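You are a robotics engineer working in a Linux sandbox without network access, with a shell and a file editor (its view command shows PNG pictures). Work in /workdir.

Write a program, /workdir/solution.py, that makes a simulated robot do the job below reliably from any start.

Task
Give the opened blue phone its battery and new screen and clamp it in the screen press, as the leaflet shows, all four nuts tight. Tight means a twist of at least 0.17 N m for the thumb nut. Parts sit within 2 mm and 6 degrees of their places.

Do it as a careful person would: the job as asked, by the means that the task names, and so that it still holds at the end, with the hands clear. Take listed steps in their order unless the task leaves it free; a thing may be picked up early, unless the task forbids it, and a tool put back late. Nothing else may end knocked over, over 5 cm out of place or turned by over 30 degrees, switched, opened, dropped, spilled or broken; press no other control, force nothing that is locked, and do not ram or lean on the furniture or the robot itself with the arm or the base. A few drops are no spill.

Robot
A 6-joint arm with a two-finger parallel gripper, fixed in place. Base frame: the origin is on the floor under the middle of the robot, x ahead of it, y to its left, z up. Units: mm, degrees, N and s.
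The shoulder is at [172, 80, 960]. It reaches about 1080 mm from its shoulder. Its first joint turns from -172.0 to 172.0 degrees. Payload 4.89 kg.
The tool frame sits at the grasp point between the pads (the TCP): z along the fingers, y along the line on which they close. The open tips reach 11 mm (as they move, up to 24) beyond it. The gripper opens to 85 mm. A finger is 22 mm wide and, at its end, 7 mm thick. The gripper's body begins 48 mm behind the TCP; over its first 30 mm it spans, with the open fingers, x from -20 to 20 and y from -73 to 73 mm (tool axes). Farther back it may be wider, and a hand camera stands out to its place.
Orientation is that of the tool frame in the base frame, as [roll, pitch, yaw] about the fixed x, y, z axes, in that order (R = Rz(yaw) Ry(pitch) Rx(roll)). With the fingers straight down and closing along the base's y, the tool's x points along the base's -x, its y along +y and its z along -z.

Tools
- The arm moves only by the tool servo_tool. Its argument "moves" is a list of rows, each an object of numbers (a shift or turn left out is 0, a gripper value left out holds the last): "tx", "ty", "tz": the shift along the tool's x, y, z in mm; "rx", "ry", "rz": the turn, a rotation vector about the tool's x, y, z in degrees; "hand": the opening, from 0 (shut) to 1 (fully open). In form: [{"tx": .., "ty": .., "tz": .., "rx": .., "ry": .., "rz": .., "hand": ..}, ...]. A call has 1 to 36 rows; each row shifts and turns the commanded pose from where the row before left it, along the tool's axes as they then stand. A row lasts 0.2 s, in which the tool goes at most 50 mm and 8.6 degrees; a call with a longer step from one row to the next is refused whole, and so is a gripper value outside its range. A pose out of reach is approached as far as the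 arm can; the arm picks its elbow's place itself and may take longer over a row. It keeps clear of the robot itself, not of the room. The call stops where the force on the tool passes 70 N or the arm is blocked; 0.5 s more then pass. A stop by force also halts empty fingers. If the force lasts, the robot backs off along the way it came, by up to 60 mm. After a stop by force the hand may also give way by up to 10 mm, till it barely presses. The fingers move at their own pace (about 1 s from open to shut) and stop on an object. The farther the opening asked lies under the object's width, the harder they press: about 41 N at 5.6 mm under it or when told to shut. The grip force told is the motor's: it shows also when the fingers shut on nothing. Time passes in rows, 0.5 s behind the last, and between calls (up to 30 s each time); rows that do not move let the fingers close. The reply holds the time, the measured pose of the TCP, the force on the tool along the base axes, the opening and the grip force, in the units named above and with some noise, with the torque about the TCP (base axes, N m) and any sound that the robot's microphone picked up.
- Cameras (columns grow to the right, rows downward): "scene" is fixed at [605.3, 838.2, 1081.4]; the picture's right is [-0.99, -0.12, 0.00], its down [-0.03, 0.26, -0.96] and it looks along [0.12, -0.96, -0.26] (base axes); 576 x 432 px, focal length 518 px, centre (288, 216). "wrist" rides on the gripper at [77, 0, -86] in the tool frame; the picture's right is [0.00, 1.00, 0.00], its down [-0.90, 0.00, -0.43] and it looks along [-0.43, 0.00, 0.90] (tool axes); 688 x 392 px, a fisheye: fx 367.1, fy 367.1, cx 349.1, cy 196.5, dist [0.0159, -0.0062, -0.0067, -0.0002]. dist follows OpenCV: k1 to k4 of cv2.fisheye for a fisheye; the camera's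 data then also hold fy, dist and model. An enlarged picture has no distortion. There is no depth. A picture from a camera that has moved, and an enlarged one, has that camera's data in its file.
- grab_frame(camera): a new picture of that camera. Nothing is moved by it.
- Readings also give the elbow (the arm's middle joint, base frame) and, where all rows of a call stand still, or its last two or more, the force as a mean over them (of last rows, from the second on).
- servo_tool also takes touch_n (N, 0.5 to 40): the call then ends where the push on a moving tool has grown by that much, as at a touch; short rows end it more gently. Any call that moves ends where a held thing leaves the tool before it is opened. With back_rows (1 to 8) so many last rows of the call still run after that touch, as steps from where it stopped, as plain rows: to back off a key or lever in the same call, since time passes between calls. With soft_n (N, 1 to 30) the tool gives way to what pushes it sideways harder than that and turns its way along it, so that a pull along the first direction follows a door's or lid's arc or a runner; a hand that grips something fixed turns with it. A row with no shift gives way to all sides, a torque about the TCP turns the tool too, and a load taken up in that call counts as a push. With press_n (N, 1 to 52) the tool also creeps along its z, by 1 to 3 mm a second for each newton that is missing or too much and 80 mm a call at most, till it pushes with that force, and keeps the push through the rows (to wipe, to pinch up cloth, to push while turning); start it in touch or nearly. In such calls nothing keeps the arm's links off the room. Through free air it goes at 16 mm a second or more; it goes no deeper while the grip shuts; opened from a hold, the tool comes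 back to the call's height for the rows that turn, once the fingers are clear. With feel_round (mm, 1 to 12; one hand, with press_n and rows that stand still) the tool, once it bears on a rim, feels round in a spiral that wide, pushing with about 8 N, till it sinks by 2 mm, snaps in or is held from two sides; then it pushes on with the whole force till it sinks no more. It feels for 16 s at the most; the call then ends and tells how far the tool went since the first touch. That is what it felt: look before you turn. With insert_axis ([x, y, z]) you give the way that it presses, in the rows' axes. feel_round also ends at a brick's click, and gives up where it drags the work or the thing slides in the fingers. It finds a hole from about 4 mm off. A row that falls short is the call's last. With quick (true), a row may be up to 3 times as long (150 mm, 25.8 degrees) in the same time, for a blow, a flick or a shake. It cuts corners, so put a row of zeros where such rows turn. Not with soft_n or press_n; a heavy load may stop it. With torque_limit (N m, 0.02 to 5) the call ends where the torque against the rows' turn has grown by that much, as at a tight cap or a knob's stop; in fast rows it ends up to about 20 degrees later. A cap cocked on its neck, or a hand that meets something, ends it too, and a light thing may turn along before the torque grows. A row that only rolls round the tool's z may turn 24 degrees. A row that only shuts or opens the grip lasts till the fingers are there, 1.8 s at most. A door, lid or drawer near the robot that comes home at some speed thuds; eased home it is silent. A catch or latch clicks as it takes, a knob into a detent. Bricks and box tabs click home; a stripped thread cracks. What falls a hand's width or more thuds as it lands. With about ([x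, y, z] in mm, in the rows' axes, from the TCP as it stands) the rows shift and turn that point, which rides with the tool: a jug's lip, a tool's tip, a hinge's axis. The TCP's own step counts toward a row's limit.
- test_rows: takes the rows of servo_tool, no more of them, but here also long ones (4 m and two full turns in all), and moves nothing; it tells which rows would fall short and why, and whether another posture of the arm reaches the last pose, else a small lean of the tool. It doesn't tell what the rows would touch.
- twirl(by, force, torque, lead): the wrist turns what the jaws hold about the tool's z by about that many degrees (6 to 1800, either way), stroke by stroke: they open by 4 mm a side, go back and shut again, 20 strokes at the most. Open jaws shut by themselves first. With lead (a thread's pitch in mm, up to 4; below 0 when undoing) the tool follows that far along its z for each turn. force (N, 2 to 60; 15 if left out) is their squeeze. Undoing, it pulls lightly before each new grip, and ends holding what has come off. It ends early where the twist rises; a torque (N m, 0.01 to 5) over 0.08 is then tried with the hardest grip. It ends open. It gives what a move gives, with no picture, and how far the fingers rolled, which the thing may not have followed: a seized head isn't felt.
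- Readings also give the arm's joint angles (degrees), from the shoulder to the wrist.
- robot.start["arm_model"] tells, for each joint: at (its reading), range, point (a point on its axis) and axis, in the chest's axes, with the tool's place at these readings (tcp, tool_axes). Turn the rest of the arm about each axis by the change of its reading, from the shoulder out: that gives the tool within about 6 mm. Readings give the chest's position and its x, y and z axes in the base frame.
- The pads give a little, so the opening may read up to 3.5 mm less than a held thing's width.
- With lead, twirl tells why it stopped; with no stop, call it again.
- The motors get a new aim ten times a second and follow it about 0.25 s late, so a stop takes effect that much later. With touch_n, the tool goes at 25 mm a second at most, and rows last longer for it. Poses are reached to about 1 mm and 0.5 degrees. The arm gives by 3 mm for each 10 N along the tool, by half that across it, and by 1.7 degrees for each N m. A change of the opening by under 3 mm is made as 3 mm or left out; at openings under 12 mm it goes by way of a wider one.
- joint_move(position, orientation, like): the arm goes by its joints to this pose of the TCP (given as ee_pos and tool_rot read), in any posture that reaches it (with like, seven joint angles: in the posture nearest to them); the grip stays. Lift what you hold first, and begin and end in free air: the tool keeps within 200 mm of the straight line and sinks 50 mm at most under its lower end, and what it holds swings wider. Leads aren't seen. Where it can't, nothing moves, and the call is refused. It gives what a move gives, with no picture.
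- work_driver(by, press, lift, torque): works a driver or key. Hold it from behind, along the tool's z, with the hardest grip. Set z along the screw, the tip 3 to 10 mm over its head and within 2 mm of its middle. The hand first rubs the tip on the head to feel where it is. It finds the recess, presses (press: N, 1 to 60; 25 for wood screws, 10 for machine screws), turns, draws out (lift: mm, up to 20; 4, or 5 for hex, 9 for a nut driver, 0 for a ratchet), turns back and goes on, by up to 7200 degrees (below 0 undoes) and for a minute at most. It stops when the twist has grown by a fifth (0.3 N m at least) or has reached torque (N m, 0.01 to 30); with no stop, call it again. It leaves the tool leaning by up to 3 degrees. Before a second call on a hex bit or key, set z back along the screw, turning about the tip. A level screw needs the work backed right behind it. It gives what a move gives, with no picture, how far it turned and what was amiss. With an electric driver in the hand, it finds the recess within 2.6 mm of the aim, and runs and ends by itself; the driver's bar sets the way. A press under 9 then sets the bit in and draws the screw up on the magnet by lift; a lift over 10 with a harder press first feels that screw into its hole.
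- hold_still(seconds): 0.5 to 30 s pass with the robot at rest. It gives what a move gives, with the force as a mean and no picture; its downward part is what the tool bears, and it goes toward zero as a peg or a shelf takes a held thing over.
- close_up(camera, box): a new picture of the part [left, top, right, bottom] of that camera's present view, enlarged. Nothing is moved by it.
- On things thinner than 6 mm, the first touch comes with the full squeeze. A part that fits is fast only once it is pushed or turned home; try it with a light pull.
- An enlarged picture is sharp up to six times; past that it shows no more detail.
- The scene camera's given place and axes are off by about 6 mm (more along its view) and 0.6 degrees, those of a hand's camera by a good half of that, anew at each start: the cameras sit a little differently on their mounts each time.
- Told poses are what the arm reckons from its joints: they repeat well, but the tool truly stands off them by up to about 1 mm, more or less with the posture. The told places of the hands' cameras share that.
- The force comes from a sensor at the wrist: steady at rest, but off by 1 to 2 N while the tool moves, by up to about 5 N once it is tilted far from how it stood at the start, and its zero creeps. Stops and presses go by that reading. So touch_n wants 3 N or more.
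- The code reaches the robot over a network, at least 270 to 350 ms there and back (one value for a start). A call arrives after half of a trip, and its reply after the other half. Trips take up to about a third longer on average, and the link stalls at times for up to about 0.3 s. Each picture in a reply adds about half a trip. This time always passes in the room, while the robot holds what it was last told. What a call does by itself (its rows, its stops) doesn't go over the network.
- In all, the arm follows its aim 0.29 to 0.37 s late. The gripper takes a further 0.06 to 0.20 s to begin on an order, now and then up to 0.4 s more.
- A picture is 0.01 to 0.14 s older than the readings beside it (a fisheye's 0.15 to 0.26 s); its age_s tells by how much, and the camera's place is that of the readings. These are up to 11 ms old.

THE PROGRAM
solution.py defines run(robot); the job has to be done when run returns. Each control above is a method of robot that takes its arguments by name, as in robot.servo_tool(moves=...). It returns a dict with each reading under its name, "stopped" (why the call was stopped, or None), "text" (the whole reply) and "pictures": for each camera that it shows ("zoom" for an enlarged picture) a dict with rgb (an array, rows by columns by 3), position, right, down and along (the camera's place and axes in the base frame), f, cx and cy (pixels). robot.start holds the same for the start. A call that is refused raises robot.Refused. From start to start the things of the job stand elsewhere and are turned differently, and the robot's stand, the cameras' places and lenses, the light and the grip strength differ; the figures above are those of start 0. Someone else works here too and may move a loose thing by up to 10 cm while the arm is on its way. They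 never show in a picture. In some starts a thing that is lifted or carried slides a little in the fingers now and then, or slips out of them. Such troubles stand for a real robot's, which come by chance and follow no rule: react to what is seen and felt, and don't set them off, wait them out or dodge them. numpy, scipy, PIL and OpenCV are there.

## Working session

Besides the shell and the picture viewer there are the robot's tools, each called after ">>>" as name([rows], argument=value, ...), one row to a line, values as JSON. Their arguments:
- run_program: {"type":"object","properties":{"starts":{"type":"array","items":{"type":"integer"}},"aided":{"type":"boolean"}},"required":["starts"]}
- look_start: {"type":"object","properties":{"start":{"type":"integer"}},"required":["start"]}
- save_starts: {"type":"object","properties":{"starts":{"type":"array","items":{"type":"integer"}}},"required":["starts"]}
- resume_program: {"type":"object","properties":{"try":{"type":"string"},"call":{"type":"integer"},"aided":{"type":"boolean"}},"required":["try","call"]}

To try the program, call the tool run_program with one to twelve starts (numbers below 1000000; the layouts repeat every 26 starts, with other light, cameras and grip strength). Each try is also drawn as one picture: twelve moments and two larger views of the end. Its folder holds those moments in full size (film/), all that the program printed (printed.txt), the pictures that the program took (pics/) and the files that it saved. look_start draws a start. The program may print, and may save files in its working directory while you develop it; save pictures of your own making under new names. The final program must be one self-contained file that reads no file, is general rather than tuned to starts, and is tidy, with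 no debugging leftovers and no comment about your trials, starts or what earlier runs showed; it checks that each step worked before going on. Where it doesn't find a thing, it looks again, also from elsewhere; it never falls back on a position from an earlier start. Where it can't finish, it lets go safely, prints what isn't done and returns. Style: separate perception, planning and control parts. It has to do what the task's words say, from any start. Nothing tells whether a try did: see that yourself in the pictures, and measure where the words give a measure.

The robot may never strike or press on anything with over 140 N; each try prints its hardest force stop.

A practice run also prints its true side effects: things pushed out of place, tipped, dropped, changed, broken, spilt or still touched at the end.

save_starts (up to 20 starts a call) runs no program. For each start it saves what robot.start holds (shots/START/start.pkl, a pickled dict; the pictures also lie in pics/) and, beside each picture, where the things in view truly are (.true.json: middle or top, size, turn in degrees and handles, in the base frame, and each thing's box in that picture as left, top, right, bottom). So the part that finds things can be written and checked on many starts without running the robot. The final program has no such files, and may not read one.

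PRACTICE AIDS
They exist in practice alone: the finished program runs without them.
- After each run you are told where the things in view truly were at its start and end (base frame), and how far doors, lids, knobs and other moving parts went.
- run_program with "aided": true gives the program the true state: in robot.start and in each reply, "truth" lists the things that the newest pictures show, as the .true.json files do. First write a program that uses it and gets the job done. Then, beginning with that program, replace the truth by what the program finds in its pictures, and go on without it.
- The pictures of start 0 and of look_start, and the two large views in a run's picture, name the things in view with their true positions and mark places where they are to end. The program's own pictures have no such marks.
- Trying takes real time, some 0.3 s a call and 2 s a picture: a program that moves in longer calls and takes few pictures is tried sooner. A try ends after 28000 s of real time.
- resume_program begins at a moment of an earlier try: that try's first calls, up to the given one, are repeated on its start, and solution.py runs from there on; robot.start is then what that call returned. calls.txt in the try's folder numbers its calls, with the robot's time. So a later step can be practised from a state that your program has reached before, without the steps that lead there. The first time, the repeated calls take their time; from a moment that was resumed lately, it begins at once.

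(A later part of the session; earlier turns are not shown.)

```bash
cd /workdir; ls src; wc -l src/* solution.py; grep -n "def \|^class " solution.py
```

```text
1_geometry.py
2_catalogue.py
3_perception.py
4a_search.py
4b_stereo.py
5a_planning.py
5b_rescue.py
6_control.py
7a_lookout.py
7b_job.py
   162 src/1_geometry.py
   234 src/2_catalogue.py
   203 src/3_perception.py
    89 src/4a_search.py
   158 src/4b_stereo.py
   361 src/5a_planning.py
   207 src/5b_rescue.py
   137 src/6_control.py
   246 src/7a_lookout.py
   525 src/7b_job.py
  2290 solution.py
  4612 total
26:def turn(rotvec):
30:def turn_of(matrix):
34:def wrap(angle, period=360.0):
38:def heading(angle):
42:def length(vector):
46:class Pose:
49:    def __init__(self, p=(0, 0, 0), R=None):
54:    def flat(x, y, z, yaw=0.0):
57:    def __matmul__(self, other):
60:    def __call__(self, points):
63:    def inv(self):
66:    def moved(self, shift):
69:    def raised(self, rise):
72:    def nudged(self, step):
77:    def yaw(self):
81:    def tilt(self):
85:    def level(self):
89:def hand_pose(p, spin, lean=(0, 0, 0)):
94:def lean_for(down):
100:def spin_and_lean(pose):
106:class Boxes:
109:    def __init__(self, centres, axes, halves):
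113:    def of(*spans):
118:    def __add__(self, other):
122:    def at(self, pose):
125:    def grown(self, margin):
128:    def corners(self):
134:    def bottom(self):
137:    def gap(self, other, enough=20.0):
151:    def hide(self, points, eye):
172:def line(a, b, z, role=MARK):
177:def segment(a, b, role=MARK):
184:def rect(x0, x1, y0, y1, z, corner=1.0):
191:def ring(radius, z, centre=(0, 0), n=16):
197:def rounded(half_x, half_y, z, radius):
205:def walled(outline, depth):
213:def uprights(corners, top, depth):
217:def area(x0, x1, y0, y1, nx=3, ny=4):
234:class Kind:
249:    def thin(self):
253:    def reversible(self):
258:    def centre(self):
263:    def halves(self):
267:    def all_round(self):
270:    def turned(self, pose, rotvec):
274:    def squeezed(self, opening):
280:def slab(name, half_x, half_y, height, bevel, corner, patches, marks=(), **rest):
342:class Step:
373:def tip_reach(opening):
379:def hand_solid(opening):
390:def finger_edges(opening):
407:def tint_of(log):
411:class View:
414:    def __init__(self, picture, tool, opening, mount):
422:    def camera(self):
425:    def pixels(self, points):
435:    def project(self, points):
438:    def contains(self, uv):
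441:    def sample(self, uv, blur=0.0):
447:    def cast(self):
454:    def likeness(self, log, colour):
460:    def shows(self, points, others):
466:def visible_edges(view, kind, pose, others):
476:def in_picture(view, edges, pose):
483:def edge_maps(log):
493:def direction_of(normals):
497:def sweep(view, edges, pose, spans, steps=8):
515:def match_edges(view, edges, pose, reach_mm):
533:def register(sightings, place, sigma, reaches):
544:        def misses(values):
560:def fit(view, kind, pose, others, sigma=LYING, spans=None):
574:def rough_mount(views, base):
587:def calibrate(base_views, finger_view, base, mount, height_sigma):
593:    def place(x):
602:class Overhead:
607:    def __init__(self, view, z, others):
621:    def in_bytes(self, maps, where_unseen):
624:    def window(self, grid, dx=0, dy=0):
628:    def mean_under(self, maps, points):
635:    def candidates(self, kind, count):
653:def resemblance(view, kind, pose, quality, others):
663:def sightings_of(view, kind, z, count, others, sigma=(3, 3, 0, 0, 0, 3)):
670:def share_a_place(kind, pose, other_kind, other_pose):
680:def sort_out(sightings, wanted, fitted):
691:class Stereo:
700:    def __init__(self, views, kind, spot, floor, others, decoys):
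718:    def maps(self, view, cell):
731:    def placed(points, middles, turns):
737:    def read(view, scale, maps, layers, points):
743:    def looks(self, level, middles, turns):
759:    def heights(self, points, middles, turns):
764:    def scores(self, level, middles, turns):
769:    def scatter(self, radius, count):
781:    def climb(self, level, middles, turns, stride, rounds):
796:    def candidates(self, radius):
811:    def refine(self, pose):
830:    def sightings(self, radius, guess=None):
839:def tidied(kind, pose, floor):
856:class Thing:
864:    def middle(self):
868:    def solid(self):
872:class Scene:
875:    def __init__(self, base):
884:    def lay_out(self, loose):
892:    def restock(self, loose):
898:    def inside(self, point):
902:    def airspace(self, reach):
907:    def fitted(self):
910:    def wanted(self):
914:    def on_press(self, thing):
917:    def solids(self, *but):
921:    def fixed(self):
924:    def loose(self, kind):
927:    def move_base(self, pose):
934:    def host(self, step):
937:    def seat(self, step):
940:    def nearest_seat(self, step, pose):
944:    def sits(self, step, pose):
951:    def top(self, *but):
955:    def floor(self):
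959:class Reach:
964:    def __init__(self, start):
975:    def joints(self, pose):
983:    def solve(self, pose):
990:    def allows(self, pose, spare=4.0):
994:    def polar(self, point):
998:    def point(self, radius, azimuth, z):
1001:    def within(self, pose, spare=3.0):
1008:    def unwound(self, pose):
1014:    def path(self, start, goal, stride, swing=8.0):
1024:class Grasp:
1034:    def arrival(self, pose):
1039:    def opening(self):
1043:def grasps(kind, leans, offsets=(0.0,)):
1057:def whole_hand(tool, opening):
1061:def backed(tool):
1065:def hand_clearance(tool, opening, obstacles, slanting=False):
1073:def roomiest(grasp, pose, obstacles, slanting=False):
1085:def alike(kind, pose):
1090:def tips_of(tool, opening):
1095:def letting_go(scene, step, tool, width):
1102:def can_deliver(scene, reach, thing, end, width, margin=0.0):
1109:def plan_transfer(scene, reach, thing, origin, goals, choices, step=None):
1130:def plan_fitting(scene, reach, thing, step, origin=None):
1140:def plan_parking(scene, reach, thing, step):
1149:def open_spots(scene, reach, near):
1157:def search_grid(scene, near):
1165:def has_room(scene, thing, pose):
1171:def parking_places(scene, reach, thing):
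1181:def plan_hooking(scene, reach, thing):
1216:def closing_lines(kind):
1224:def awkward_grasps(kind, pose):
1248:def releases(kind, grasp, axes):
1261:def letting_down(kind, grasp, lean, up):
1274:def arm_fits(scene, reach, tool):
1282:def repetition(scene, tool):
1288:def plan_release(scene, reach, thing, hand, rest, opening, spots):
1303:def rescue_options(scene, reach, thing):
1331:def plan_rescue(scene, reach, thing):
1346:def way_is_free(scene, reach, thing, start, shift, margin):
1353:def broadside(reach, point, shift):
1359:def shoving_starts(scene, reach, thing, shift):
1375:def dragging_starts(scene, reach, thing, shift):
1387:def plan_sliding(scene, reach, thing, starts):
1421:class Trouble(Exception):
1425:class Arm:
1428:    def __init__(self, robot):
1435:    def note(self, reply):
1441:    def send(self, rows, **options):
1448:    def follow(self, poses, rest=1, opening=None, **options):
1471:    def route(self, goals, stride):
1475:    def move(self, *goals, opening=None):
1481:    def travel(self, goal, height, opening=None):
1492:    def settle(self, goal, shift, twist):
1500:    def feel_along(self, goals, force):
1504:    def roll(self, angle, end, pace=22.0, **options):
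1510:    def jaws(self, opening):
1514:    def grip(self, width, under=FULL_OPENING):
1520:    def has(self, width):
1524:class Eye:
1527:    def __init__(self, arm):
1534:    def axes(picture):
1537:    def view(self, picture):
1541:    def look(self, points=None, margin=8):
1565:class Lookout:
1568:    def __init__(self, arm):
1574:    def look_down(self, radius, azimuth, z, points=None):
1578:    def find_base(self):
1588:    def get_bearings(self):
1607:    def feel_surface(self, point, spin):
1617:    def see(self, thing, view, sigma, spans=None, kind=None):
1621:    def see_base(self, view):
1628:    def see_held(self, view, thing, grasp):
1647:    def hover_over(self, point, points=None):
1652:    def see_press(self):
1657:    def views_of(self, point, radius, spins):
1667:    def locate(self, kind, point, radius, thing=None):
1682:    def confirm(self, thing):
1697:    def inspect(self, thing):
1712:    def survey(self, wide=False):
1728:    def find_parts(self):
1738:    def searches(self, kind, last_seen):
1749:    def take_stock(self, kind, last_seen):
1762:    def settle_seat(self, view, thing, step):
1770:    def is_seated(self, thing, step):
1778:    def stays_seated(self, view, thing, step):
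1788:class Hands:
1791:    def __init__(self, arm, lookout):
1796:    def scene(self):
1799:    def held_solid(self, margin=0.0):
1803:    def clear_height(self, goal):
1812:    def go_over(self, pose, opening=None, rise=0.0):
1817:    def back_off(self, rise=0.0):
1821:    def step_back(self):
1825:    def ease_to(self, pose, force=8):
1829:    def shut_on(self, thing, grasp):
1835:    def let_go(self, slack):
1841:    def pick(self, thing, grasp):
1844:        def at_part():
1868:    def setting_down(self, goal):
1876:    def set_down(self, end, rest):
1888:    def park(self, goal):
1896:    def put_away(self):
1913:    def line_up(self, step, target):
1930:    def push_home(self, end):
1942:    def place(self, step, goal):
1947:        def target():
1967:    def draw_out(self):
1971:    def rescue(self, thing, grasp, end, rest):
1996:    def shove(self, thing, path, outcome):
2007:    def drag(self, thing, path, outcome):
2020:    def reach_for_nut(self, nut, roll):
2028:    def spin_down(self, nut, travel):
2048:    def screw_on(self, nut, height):
2056:    def turn_nut(self, nut, wanted, last_twist, typical):
2072:class Job:
2075:    def __init__(self, robot):
2088:    def scene(self):
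2092:    def to_do(self):
2095:    def tick_off(self, thing, step):
2101:    def fit_in(self, thing, step):
2111:    def bring_near(self, thing, step):
2118:    def hook(self, thing, step):
2124:    def rescue(self, thing, step):
2130:    def drag(self, thing, step):
2136:    def shove(self, thing, step):
2144:    def finish_in_place(self, thing, step):
2158:    def check_press(self):
2171:    def choose(self, step):
2180:    def try_step(self, step):
2201:    def tighten(self):
2215:    def review(self):
2225:    def free_hand(self):
2237:    def work(self):
2256:    def get_ready(self):
2266:    def withdraw(self):
2275:    def run(self):
2289:def run(robot):
```

```bash
cd /workdir; cat > /tmp/m.py <<'E'
import cv2,numpy as np,sys
run=sys.argv[1]; ns=sys.argv[2:]
import glob
ims=[]
for n in ns:
    f=glob.glob(f'/workdir/runs/{run}/pics/{int(n):03d}_*.png')[0]
    im=cv2.imread(f); h,w=im.shape[:2]; s=min(660/w,480/h); im=cv2.resize(im,None,fx=s,fy=s,interpolation=cv2.INTER_AREA)
    c=np.zeros((480,660,3),np.uint8); c[:im.shape[0],:im.shape[1]]=im; cv2.putText(c,n,(5,25),0,.9,(0,0,255),2); ims.append(c)
while len(ims)%3: ims.append(np.zeros_like(ims[0]))
cv2.imwrite('/tmp/m.png',np.vstack([np.hstack(ims[i:i+3]) for i in range(0,len(ims),3)]))
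E
python3 /tmp/m.py 038_start83 242 245 248 256 260 278 281 285 289
```

```text
(no output)
```

View /tmp/m.png

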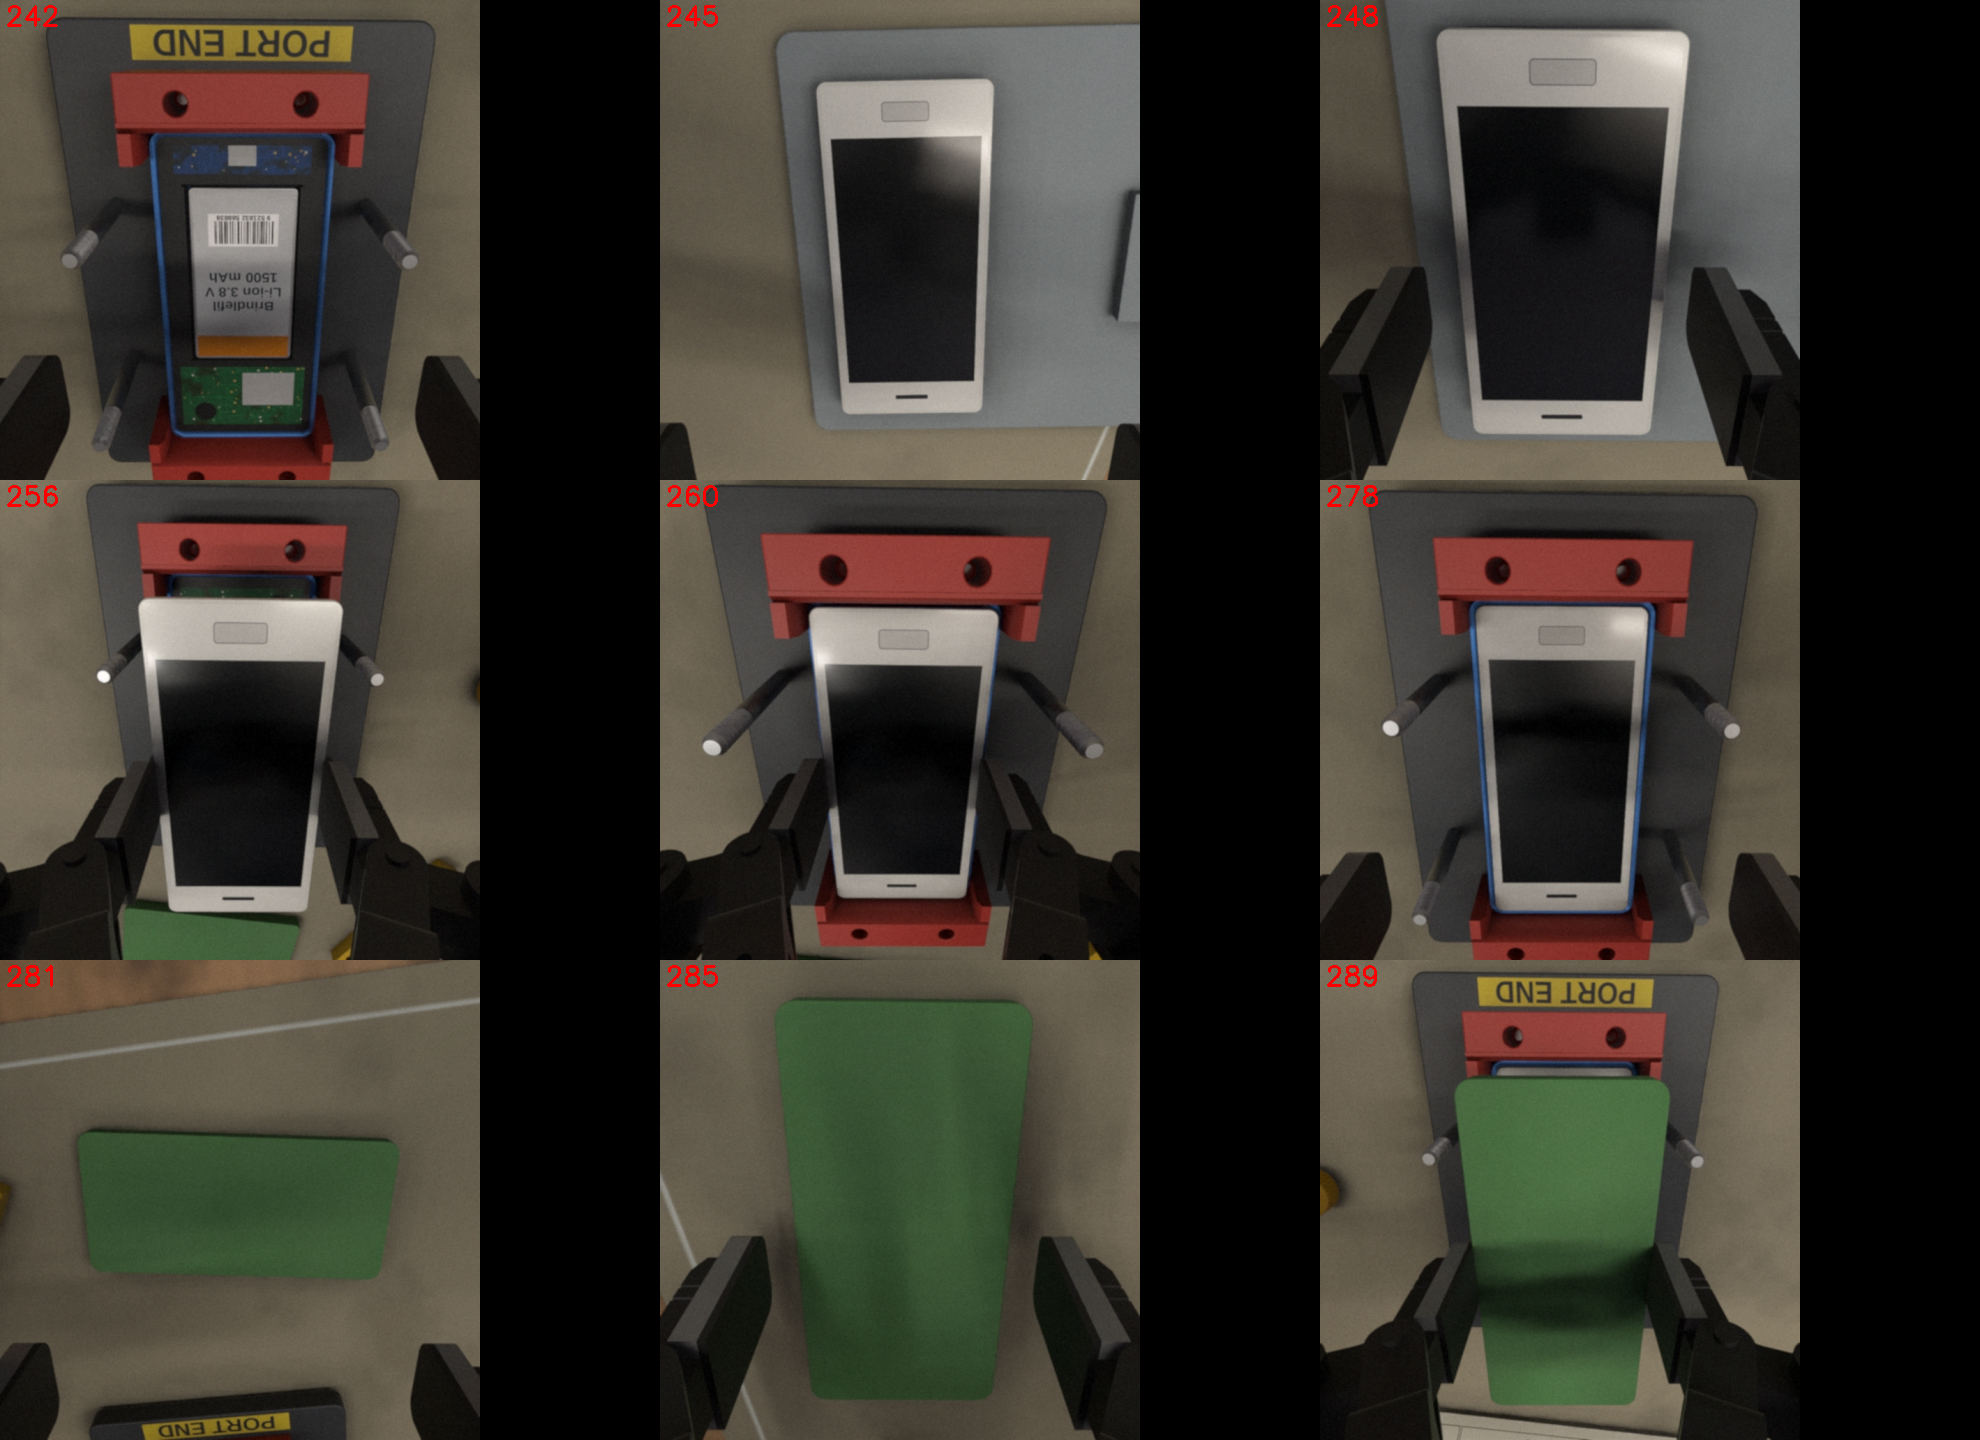

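```bash
cd /workdir; sed -n 228,372p solution.py; sed -n 1565,1787p solution.py
```

```text
GREY = (-0.08, 0.08), (-0.07, 0.1), (-2, 2)
LIGHT = (-0.08, 0.08), (-0.05, 0.1), (-0.3, 2)
MAT_TINT = 0.04, -0.15


@dataclass(eq=False)
class Kind:
    name: str
    solid: Boxes
    edges: np.ndarray
    patches: list            # pairs of a colour and points that have it
    height: float
    width: float = 0.0       # between the fingers
    bite: float = 0.0        # how far the fingertips go below the top face
    period: float = 360.0    # it looks the same after this turn; 0 for a round thing
    clarity: float = 0.9     # the share of its edges that a good picture shows
    perch: float = 0.0       # how high above the mat it is laid out
    soft: bool = False       # it gives in the fingers
    details: tuple = ()      # further edges, which tell how it lies after a fall

    @property
    def thin(self):
        return self.height < 5

    @property
    def reversible(self):
        """Whether it is the same either way up."""
        return self.period == 180

    @cached_property
    def centre(self):
        """The middle between the crest and the foot of its walls."""
        return UP * self.edges[:, 2].min() / 2

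    @cached_property
    def halves(self):
        return np.array([self.width / 2, self.edges[:, 1].max(), self.height / 2])

    @cached_property
    def all_round(self):
        return replace(self, edges=np.vstack([self.edges, *self.details]))

    def turned(self, pose, rotvec):
        """The pose after a turn about the part's middle, in its own axes."""
        return pose @ Pose(self.centre, turn(rotvec)) @ Pose(-self.centre)

    def squeezed(self, opening):
        """Its shape between fingers at this opening."""
        scale = np.r_[min(1.0, (opening - 0.4) / self.width), np.ones(7)]
        return replace(self, edges=self.edges * scale) if self.soft else self


def slab(name, half_x, half_y, height, bevel, corner, patches, marks=(), **rest):
    outline = walled(rounded(half_x, half_y, -bevel, corner), height - bevel)
    return Kind(name, Boxes.of((-half_x, half_x, -half_y, half_y, -height, 0)),
                np.vstack([outline, *marks]), patches, height, 2 * half_x, **rest)


STUDS = [(45, 32), (-45, -32), (-45, 32), (45, -32)]
PINS = [(x, y) for x in (-18, 18) for y in (-69.6, 69.6)]
STUD_TOP, PIN_TOP = 53.0, 12.0

BASE = slab("press base", 62, 92, 14, 0.5, 6,
            [(DARK, area(-55, 55, -80, 80, 2, 6)), (YELLOW, area(-30, 30, -85, -85, 6, 1))],
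            [rect(-35.1, 35.1, -90, -80, 0), *(ring(2.1, STUD_TOP, c) for c in STUDS),
             *(ring(2.0, PIN_TOP, c) for c in PINS)])
BASE.solid += Boxes.of(*((x - 2.6, x + 2.6, y - 2.6, y + 2.6, 0, top - 0.5)
                         for posts, top in ((STUDS, STUD_TOP), (PINS, PIN_TOP)) for x, y in posts))

LABEL = Boxes.of((-35, 35, -90, -80, -0.1, 0))      # on the base, and as yellow as the nuts

STOP = Kind("end stop",
            Boxes.of((-8, 5.5, -35, 35, -30, 0), (-8, 8, -35, 35, -30, -2.6),
                     (8, 17.1, -35, -30, -30, 0), (8, 17.1, 30, 35, -30, 0)),
            np.vstack([walled(np.vstack([line((-8, 34), (-8, -34), 0), line((-7, -35), (16, -35), 0),
                                         line((16, 35), (-7, 35), 0), line((8, -28), (8, 28), -2.6),
                                         line((17.1, -34.5), (17.1, -31.5), 0),
                                         line((17.1, 31.5), (17.1, 34.5), 0)]), 30),
                       ring(3.6, 0, (0, 18)), ring(3.6, 0, (0, -18))]),
            [(RED, area(-3, 3, -30, 30, 2, 4))], height=30, width=16, bite=16,
            details=(line((5.5, -34), (5.5, 34), 0), ring(3.6, -30, (0, 18)), ring(3.6, -30, (0, -18)),
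                     uprights(itertools.product((-8, 17.1), (-35, 35)), 0, 30),
                     uprights([(17.1, -30), (17.1, 30)], -2.6, 30),
                     *(line((9, side * y), (16.5, side * y), z)
                       for side in (-1, 1) for y, z in ((32.5, 0), (30, -2.6), (30, -30)))))
THICK_PAD = slab("thick pad", 29, 61, 8, 0.5, 5, [(DARK, area(-22, 22, -54, 54))], bite=6, period=180, soft=True)
TOP_PAD = slab("top pad", 29, 61, 8, 0.5, 5, [(GREEN, area(-22, 22, -54, 54))], bite=6, period=180, soft=True)
PLATE = slab("press plate", 29, 61, 8, 0.7, 6, [(LIGHT, area(-22, 22, -54, 54))], bite=6, period=180)
PHONE = slab("opened phone", 29, 61, 8, 0.3, 4, [(BLUE, area(-10, 10, -34, 14)), (GREEN, area(7, 18, 33, 38, 2, 2))],
             [rect(-24, 24, 27, 55, -1.45), rect(-20.3, 0, 29.7, 45.3, -1.45),
              rect(-22, 22, -56.7, -47.6, -1.45), ring(4.3, -1.45, (15, 48))], bite=6, clarity=0.82)
PHONE.solid = Boxes.of((-29, 29, -61, 61, -8, -1.5))
BATTERY = slab("flat battery", 18, 33, 4, 0.2, 1.5,
               [(LIGHT, area(-12, 12, -27, 16)), (ORANGE, area(-11, 11, 27.5, 27.5, 4, 1))],
               [rect(-17, 17, 23, 32, 0)], bite=2.8, perch=12, clarity=0.85)
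SCREEN = slab("new screen", 27, 59, 2.5, 0.2, 3,
              [(LIGHT, area(-18, 18, -52, 52, 2, 2)), (GREY, area(-16, 16, -34, 36))],
              [rect(-23.6, 23.6, -42.8, 45, 0), rect(-6.1, 6.1, 50.6, 52.4, 0, 0.5)[[0, 1, 2, 3, 4]]],
              bite=2.0, perch=12)
BAR = slab("clamp bar", 8, 56, 10, 0.5, 1.5, [(YELLOW, area(-2, 2, -34, 34, 2, 5))],
           [ring(3.8, 0, (0, 45)), ring(3.8, 0, (0, -45))], bite=8, period=180,
           details=(ring(3.8, -10, (0, 45)), ring(3.8, -10, (0, -45)),
                    uprights(itertools.product((-8, 8), (-56, 56)), 0, 10)))
NUT = Kind("thumb nut",
           sum((Boxes.of((-11.1, 11.1, -4.6, 4.6, -10.3, 0)).at(Pose.flat(0, 0, 0, a)) for a in (0, 45, 90, 135)),
               Boxes.of((-4.6, 4.6, -4.6, 4.6, -14, -9))),
           np.vstack([walled(ring(12, -0.3, n=36), 10.3), ring(4, 0)]), [(YELLOW, ring(8, 0, n=8)[:, :3])],
           height=14, width=24, bite=10, period=0, clarity=0.87, details=(ring(6.5, -14, n=24), ring(4, -14)))

# The board on whose pedestals the screen and the battery are laid out; its frame is on the mat under the screen.
BOARD = Boxes.of((-116, 40, -73, 73, 0, 4.6), (-17, 17, -45, 45, 0, 12), (-97, -75, -23, 23, 0, 12))


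@dataclass(eq=False)
class Step:
    """One entry of the leaflet: a part and its seat in the frame of the base, or of the phone."""
    kind: Kind
    seat: Pose
    lead_in: float          # how far above the seat it first meets what guides it
    ledge: float = None     # for a seat in the phone: the height of the face on which the fingertips would land


LEAFLET = [
    Step(STOP, Pose.flat(0, -69.6, 30, 90), PIN_TOP),
    Step(STOP, Pose.flat(0, 69.6, 30, -90), PIN_TOP),
    Step(THICK_PAD, Pose.flat(0, 0, 8), 30),
    Step(PHONE, Pose.flat(0, 0, 16), 22),
    Step(BATTERY, Pose.flat(0, -10, -2), 4.5, ledge=-1.5),
    Step(SCREEN, Pose.flat(0, 0, 1), 15.5, ledge=0.0),
    Step(TOP_PAD, Pose.flat(0, 0, 25), 13),
    Step(PLATE, Pose.flat(0, 0, 33), 5),
    Step(BAR, Pose.flat(0, 32, 43, 90), 20),
    Step(BAR, Pose.flat(0, -32, 43, 90), 20),
    *(Step(NUT, Pose.flat(x, y, 57), 10) for x, y in STUDS),
]
THREAD_PITCH = 1.0
THREAD_START = 6.2      # how far above its seat a nut meets the thread
FREE_RUN = 5.85         # how far it runs down before the nuts begin to clamp
TIGHT = 0.17            # N m
TWIST_MARGIN = 0.06     # N m; covers the sensor's error, and what a nut loses as the others are drawn down

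FULL_OPENING = 85.0
CAMERA_BODY = Boxes.of((60, 101, -15, 15, -122, -84))


class Lookout:
    """Finds the press and the parts, and keeps the scene up to date."""

    def __init__(self, arm):
        self.arm, self.reach, self.eye = arm, arm.reach, Eye(arm)
        self.scene = None
        self.doubts = []        # sightings that a closer look did not bear out
        self.twists = itertools.cycle((0, 20, -20, 10, -10))      # so that a second look differs from the first

    def look_down(self, radius, azimuth, z, points=None):
        self.arm.travel(hand_pose(self.reach.point(radius, azimuth, z), azimuth), z, FULL_OPENING)
        return self.eye.look(points)

    def find_base(self):
        """The press base, and the view in which it was found."""
        for radius, azimuth in itertools.product((620, 740, 500), (0, -35, 35, -70, 70)):
            view = self.look_down(radius, azimuth, LOOKOUT)
            sightings = [s for z in BENCH_HEIGHTS for s in sightings_of(view, BASE, z, 1, NOTHING, (5, 5, 15, 0, 0, 3))]
            score, pose = max(sightings, key=lambda sighting: sighting[0], default=(0, None))
            if score > 0.55:
                return pose, view
        raise Trouble("the press was not found")

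    def get_bearings(self):
        """Find the base, look at it from several sides and touch it, to learn where the camera sits on the hand."""
        base, far_view = self.find_base()
        _, azimuth = self.reach.polar(base.p)
        views = []
        for spin, lean, back in ((0, -20, 70), (-110, 0, 20), (110, 0, 20), (0, 0, 0)):
            spot = base.p + UP * 150 - heading(azimuth) * back
            self.arm.travel(hand_pose(spot, azimuth + spin, (0, lean, 0)), spot[2], FULL_OPENING)
            views.append(self.eye.look(BASE.solid.grown(12).at(base).corners()))
        self.arm.jaws(45)
        fingers = self.eye.look(self.arm.pose(finger_edges(self.arm.opening)[:, :3]), 25)
        base, mount, quality = calibrate(views + [far_view], fingers, *rough_mount(views, base), 5.0)
        if quality < 0.65:
            raise Trouble("the views of the press do not agree")
        rise = self.feel_surface(base.p, azimuth) - base.p[2]
        if abs(rise) < 6:
            base, mount, quality = calibrate(views + [far_view], fingers, base.raised(rise), mount.moved(-UP * rise), 0)
        self.eye.mount, self.scene = mount, Scene(base)

    def feel_surface(self, point, spin):
        """The height at which the shut fingertips meet a surface that is expected at the point."""
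        end = self.reach.within(hand_pose(point + UP * tip_reach(0), spin), 8.0)
        self.arm.jaws(0)
        self.arm.move(end.raised(14))
        self.arm.feel_along([end.raised(-8)], 4)
        height = tips_of(self.arm.pose, 0)
        self.arm.move(end.raised(110))
        return height

    def see(self, thing, view, sigma, spans=None, kind=None):
        pose, quality = fit(view, kind or thing.kind, thing.pose, self.scene.solids(thing), sigma, spans)
        return pose, quality

    def see_base(self, view):
        for span, needed in ((3, 0.55), (14, SEEN)):
            pose, quality = self.see(self.scene.base, view, (2, 2, 0.2, 0, 0, 1), (span, span, 0, 0, 0, span / 2))
            if quality >= needed:
                return self.scene.move_base(pose)
        raise Trouble("the base is not where it was")

    def see_held(self, view, thing, grasp):
        """Measure how the part sits in the fingers; it may be askew, or have slid or swung between the pads."""
        kind, expected = thing.kind.squeezed(view.opening), view.tool @ grasp.tool.inv()
        closing = np.abs(grasp.tool.R[:, 1]) > 0.7
        steady = np.r_[np.where(closing, 0.3, [2, 2, 0.3]), np.where(closing, 1, 0.3)], None
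        askew = steady[0] + [0, 0, 0, 0, 0, 2], np.r_[np.where(closing, 1, [4, 4, 0]), 0, 0, 5 + abs(grasp.skew)]
        slid = (np.r_[np.where(closing, 0.3, 3), np.where(closing, 5, 0.3)],
                np.r_[np.where(closing, 0, [12, 12, 6]), np.where(closing, 10, 0)])
        pose, quality = expected, -1.0
        for swing, freedom in ((0, steady), (0, askew), (0, slid), (-18, slid), (18, slid)):
            if quality < (0.6 if swing else 0.8) * kind.clarity:
                thing.pose = expected.nudged(np.r_[0, 0, 0, closing * swing])
                trial = self.see(thing, view, *freedom, kind)
                if trial[1] > quality + (0.15 if swing else 0.08):
                    pose, quality = trial
        thing.pose, grasp.tool = pose, pose.inv() @ view.tool
        if quality < 0.3:
            raise Trouble(f"it is unclear how the {kind.name} sits in the fingers")

    def hover_over(self, point, points=None):
        radius, azimuth = self.reach.polar(point)
        z = max(self.scene.top() + 35, point[2] + 105 + 0.8 * max(0.0, radius - 900))
        return self.look_down(radius + 10, azimuth, z, points)

    def see_press(self):
        view = self.hover_over(self.scene.base.pose.p, self.scene.base.solid.corners())
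        self.see_base(view)
        return view

    def views_of(self, point, radius, spins):
        """Enlarged views from several sides of a point's surroundings, the hand staying over the work area."""
        scene, spot = self.scene, np.r_[point[:2], max(self.scene.mat + 160, self.scene.top() + 35)]
        while scene.inside(spot) < -30:
            spot[:2] += 0.05 * (scene.base.pose.p - spot)[:2]
        azimuth = self.reach.polar(spot)[1] + next(self.twists)
        for spin in spins:
            self.arm.travel(hand_pose(spot, azimuth + spin), spot[2], FULL_OPENING)
            yield self.eye.look(ring(radius, 0)[:, :3] + point)

    def locate(self, kind, point, radius, thing=None):
        """Sightings, the surest first, of a part that lies anyhow near the point; more views are taken in doubt."""
        scene, views = self.scene, []
        point = np.r_[point[:2], scene.mat + 20]
        known = [other for other in scene.things if other is not thing and other.score > SURE]
        others = sum((other.solid for other in known), scene.board)
        decoys = sum((other.solid for other in known if other in scene.loose(kind)),
                     LABEL.at(scene.base.pose) if kind is NUT else NOTHING)
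        for spins, trust in (((110, 0, -110), 0.12), ((-135, -55, 55), 0.2)):
            views += self.views_of(point, min(135, radius + length(kind.halves) + 10), spins)
            sightings = Stereo(views, kind, point, scene.mat, others, decoys).sightings(radius, thing and thing.pose)
            if not LIKELY - 0.1 < sightings[0][0] + trust <= SURE:
                break
        return [(score + trust, kind, pose) for score, pose in sightings]

    def confirm(self, thing):
        """Look from close by whether a part still stands as it did, and measure its place."""
        kind = thing.kind
        view = self.hover_over(thing.pose.p, thing.solid.grown(14).corners())
        others = sum((other.solid for other in self.scene.fitted), NOTHING)
        pose, quality = self.see(thing, view, (3, 3, 0.3, 0, 0, 3), (10, 10, 0, 0, 0, 8))
        if kind is SCREEN:
            turned = fit(view, kind, pose @ Pose.flat(0, 0, 0, 180), others)
            pose, quality = max((pose, quality), turned, key=lambda option: option[1])
        free, free_quality = fit(view, kind, pose, others, (3, 3, 5, 6, 6, 3))
        if quality >= 0.8 * kind.clarity and abs(free.p[2] - pose.p[2]) < 2.7 and free_quality < quality + 0.12:
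            thing.pose = pose
            return True
        return False

    def inspect(self, thing):
        """Measure how a loose part lies; from several sides, unless it stands as it was laid out."""
        if thing.steady and self.confirm(thing):
            return
        siblings = [other for other in self.scene.things if other is not thing and other.score > SURE]
        for radius in (110,) if thing.steady else (35, 110):
            found = sort_out(self.locate(thing.kind, thing.middle, radius, thing), {thing.kind: 1}, siblings)
            if found and found[0][0] > SURE:
                thing.steady = False
                thing.score, _, thing.pose = found[0]
                return
        self.doubts.append((thing.kind, thing.middle))
        self.scene.things.remove(thing)
        raise Trouble(f"the {thing.kind.name} is not where it was")

    def survey(self, wide=False):
        """Sightings from high above of the parts that have yet to go in, as far as they stand upright on the mat."""
        scene = self.scene
        radius, azimuth = self.reach.polar(scene.base.pose.p)
        far = float(np.clip(radius - 80, 660, 740))
        places = ([(far, 36), (far + 50, 8), (far + 50, -12), (far, -40), (480, -25), (480, 20)] if wide else
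                  [(far, 18), (far, -2), (far, -22), (590, -15), (590, 15)])
        views = [self.look_down(radius, azimuth + swing, scene.mat + 320) for radius, swing in places]
        score, base = max((s for view in views for s in sightings_of(view, BASE, scene.base.pose.p[2], 1, NOTHING)),
                          key=lambda sighting: sighting[0], default=(0, None))
        if score > 0.6 and length(base.p - scene.base.pose.p) > 6:
            scene.move_base(base)
        fitted = sum((thing.solid for thing in scene.fitted), NOTHING)
        return [(score, kind, pose) for view in views for kind, count in scene.wanted().items()
                for score, pose in sightings_of(view, kind, scene.mat + kind.perch + kind.height, count + 2, fitted)]

    def find_parts(self):
        """Find the parts as they are laid out, and look from more places while some are in doubt."""
        scene, sightings = self.scene, []
        for wide in (False, True):
            sightings += self.survey(wide)
            found = sort_out(sightings, scene.wanted(), scene.fitted)
            if sum(score > SURE for score, _, _ in found) == len(LEAFLET):
                break
        scene.lay_out([Thing(kind, pose, score=score, steady=True) for score, kind, pose in found if score > 0.5])

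    def searches(self, kind, last_seen):
        """Lists of sightings from ever more places."""
        yield self.survey()
        yield self.locate(kind, last_seen, 110)
        for thing in self.scene.loose(kind):
            if thing.score <= SURE and length((thing.middle - last_seen)[:2]) > 90:
                yield self.locate(kind, thing.middle, 110)
        yield self.survey(wide=True)
        for point in search_grid(self.scene, last_seen):
            yield self.locate(kind, point, 110)

    def take_stock(self, kind, last_seen):
        """Find the loose parts anew, and keep looking from elsewhere while one of this kind is missing."""
        scene, wanted = self.scene, self.scene.wanted()
        sightings = [(LIKELY, thing.kind, thing.pose) for thing in scene.things if not thing.fitted]
        for search in self.searches(kind, last_seen):
            for score, k, pose in search:
                score -= 0.15 * sum(k is doubted and length(pose(k.centre) - p) < 15 for doubted, p in self.doubts)
                if score > POSSIBLE and scene.inside(pose.p) > -130:
                    sightings.append((score, k, pose))
            scene.restock([Thing(k, pose, score=score) for score, k, pose in sort_out(sightings, wanted, scene.fitted)])
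            if sum(thing.score > SURE for thing in scene.loose(kind)) == wanted[kind]:
                return

    def settle_seat(self, view, thing, step):
        """Whether a part's measured pose is that of its seat; if so, measure it finely as lying flat there."""
        if not self.scene.sits(step, thing.pose):
            return False
        thing.pose = self.scene.nearest_seat(step, thing.pose)
        thing.pose, _ = self.see(thing, view, (1, 1, 0, 0, 0, 1))
        return True

    def is_seated(self, thing, step):
        """Look whether a part that has just been let go sits in its place."""
        view = self.eye.look(self.scene.base.solid.corners())
        self.see_base(view)
        thing.pose = self.scene.nearest_seat(step, thing.pose)
        thing.pose, quality = self.see(thing, view, (1, 1, 1.5, 1, 1, 1))
        return quality >= 0.75 * thing.kind.clarity and self.settle_seat(view, thing, step)

    def stays_seated(self, view, thing, step):
        """Whether a part is still in its seat; an end stop is also sought higher up its pins."""
        seat, others = self.scene.nearest_seat(step, thing.pose), self.scene.solids(thing)
        if thing.kind is STOP:
            pose, quality = fit(view, STOP, seat.raised(5), others, (0.6, 0.6, 4, 1.5, 1.5, 1), (0, 0, 7, 0, 0, 0))
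        else:
            pose, quality = fit(view, thing.kind, seat, others, (1, 1, 1.5, 1, 1, 1))
        return quality >= SEEN and self.scene.sits(step, pose)
```

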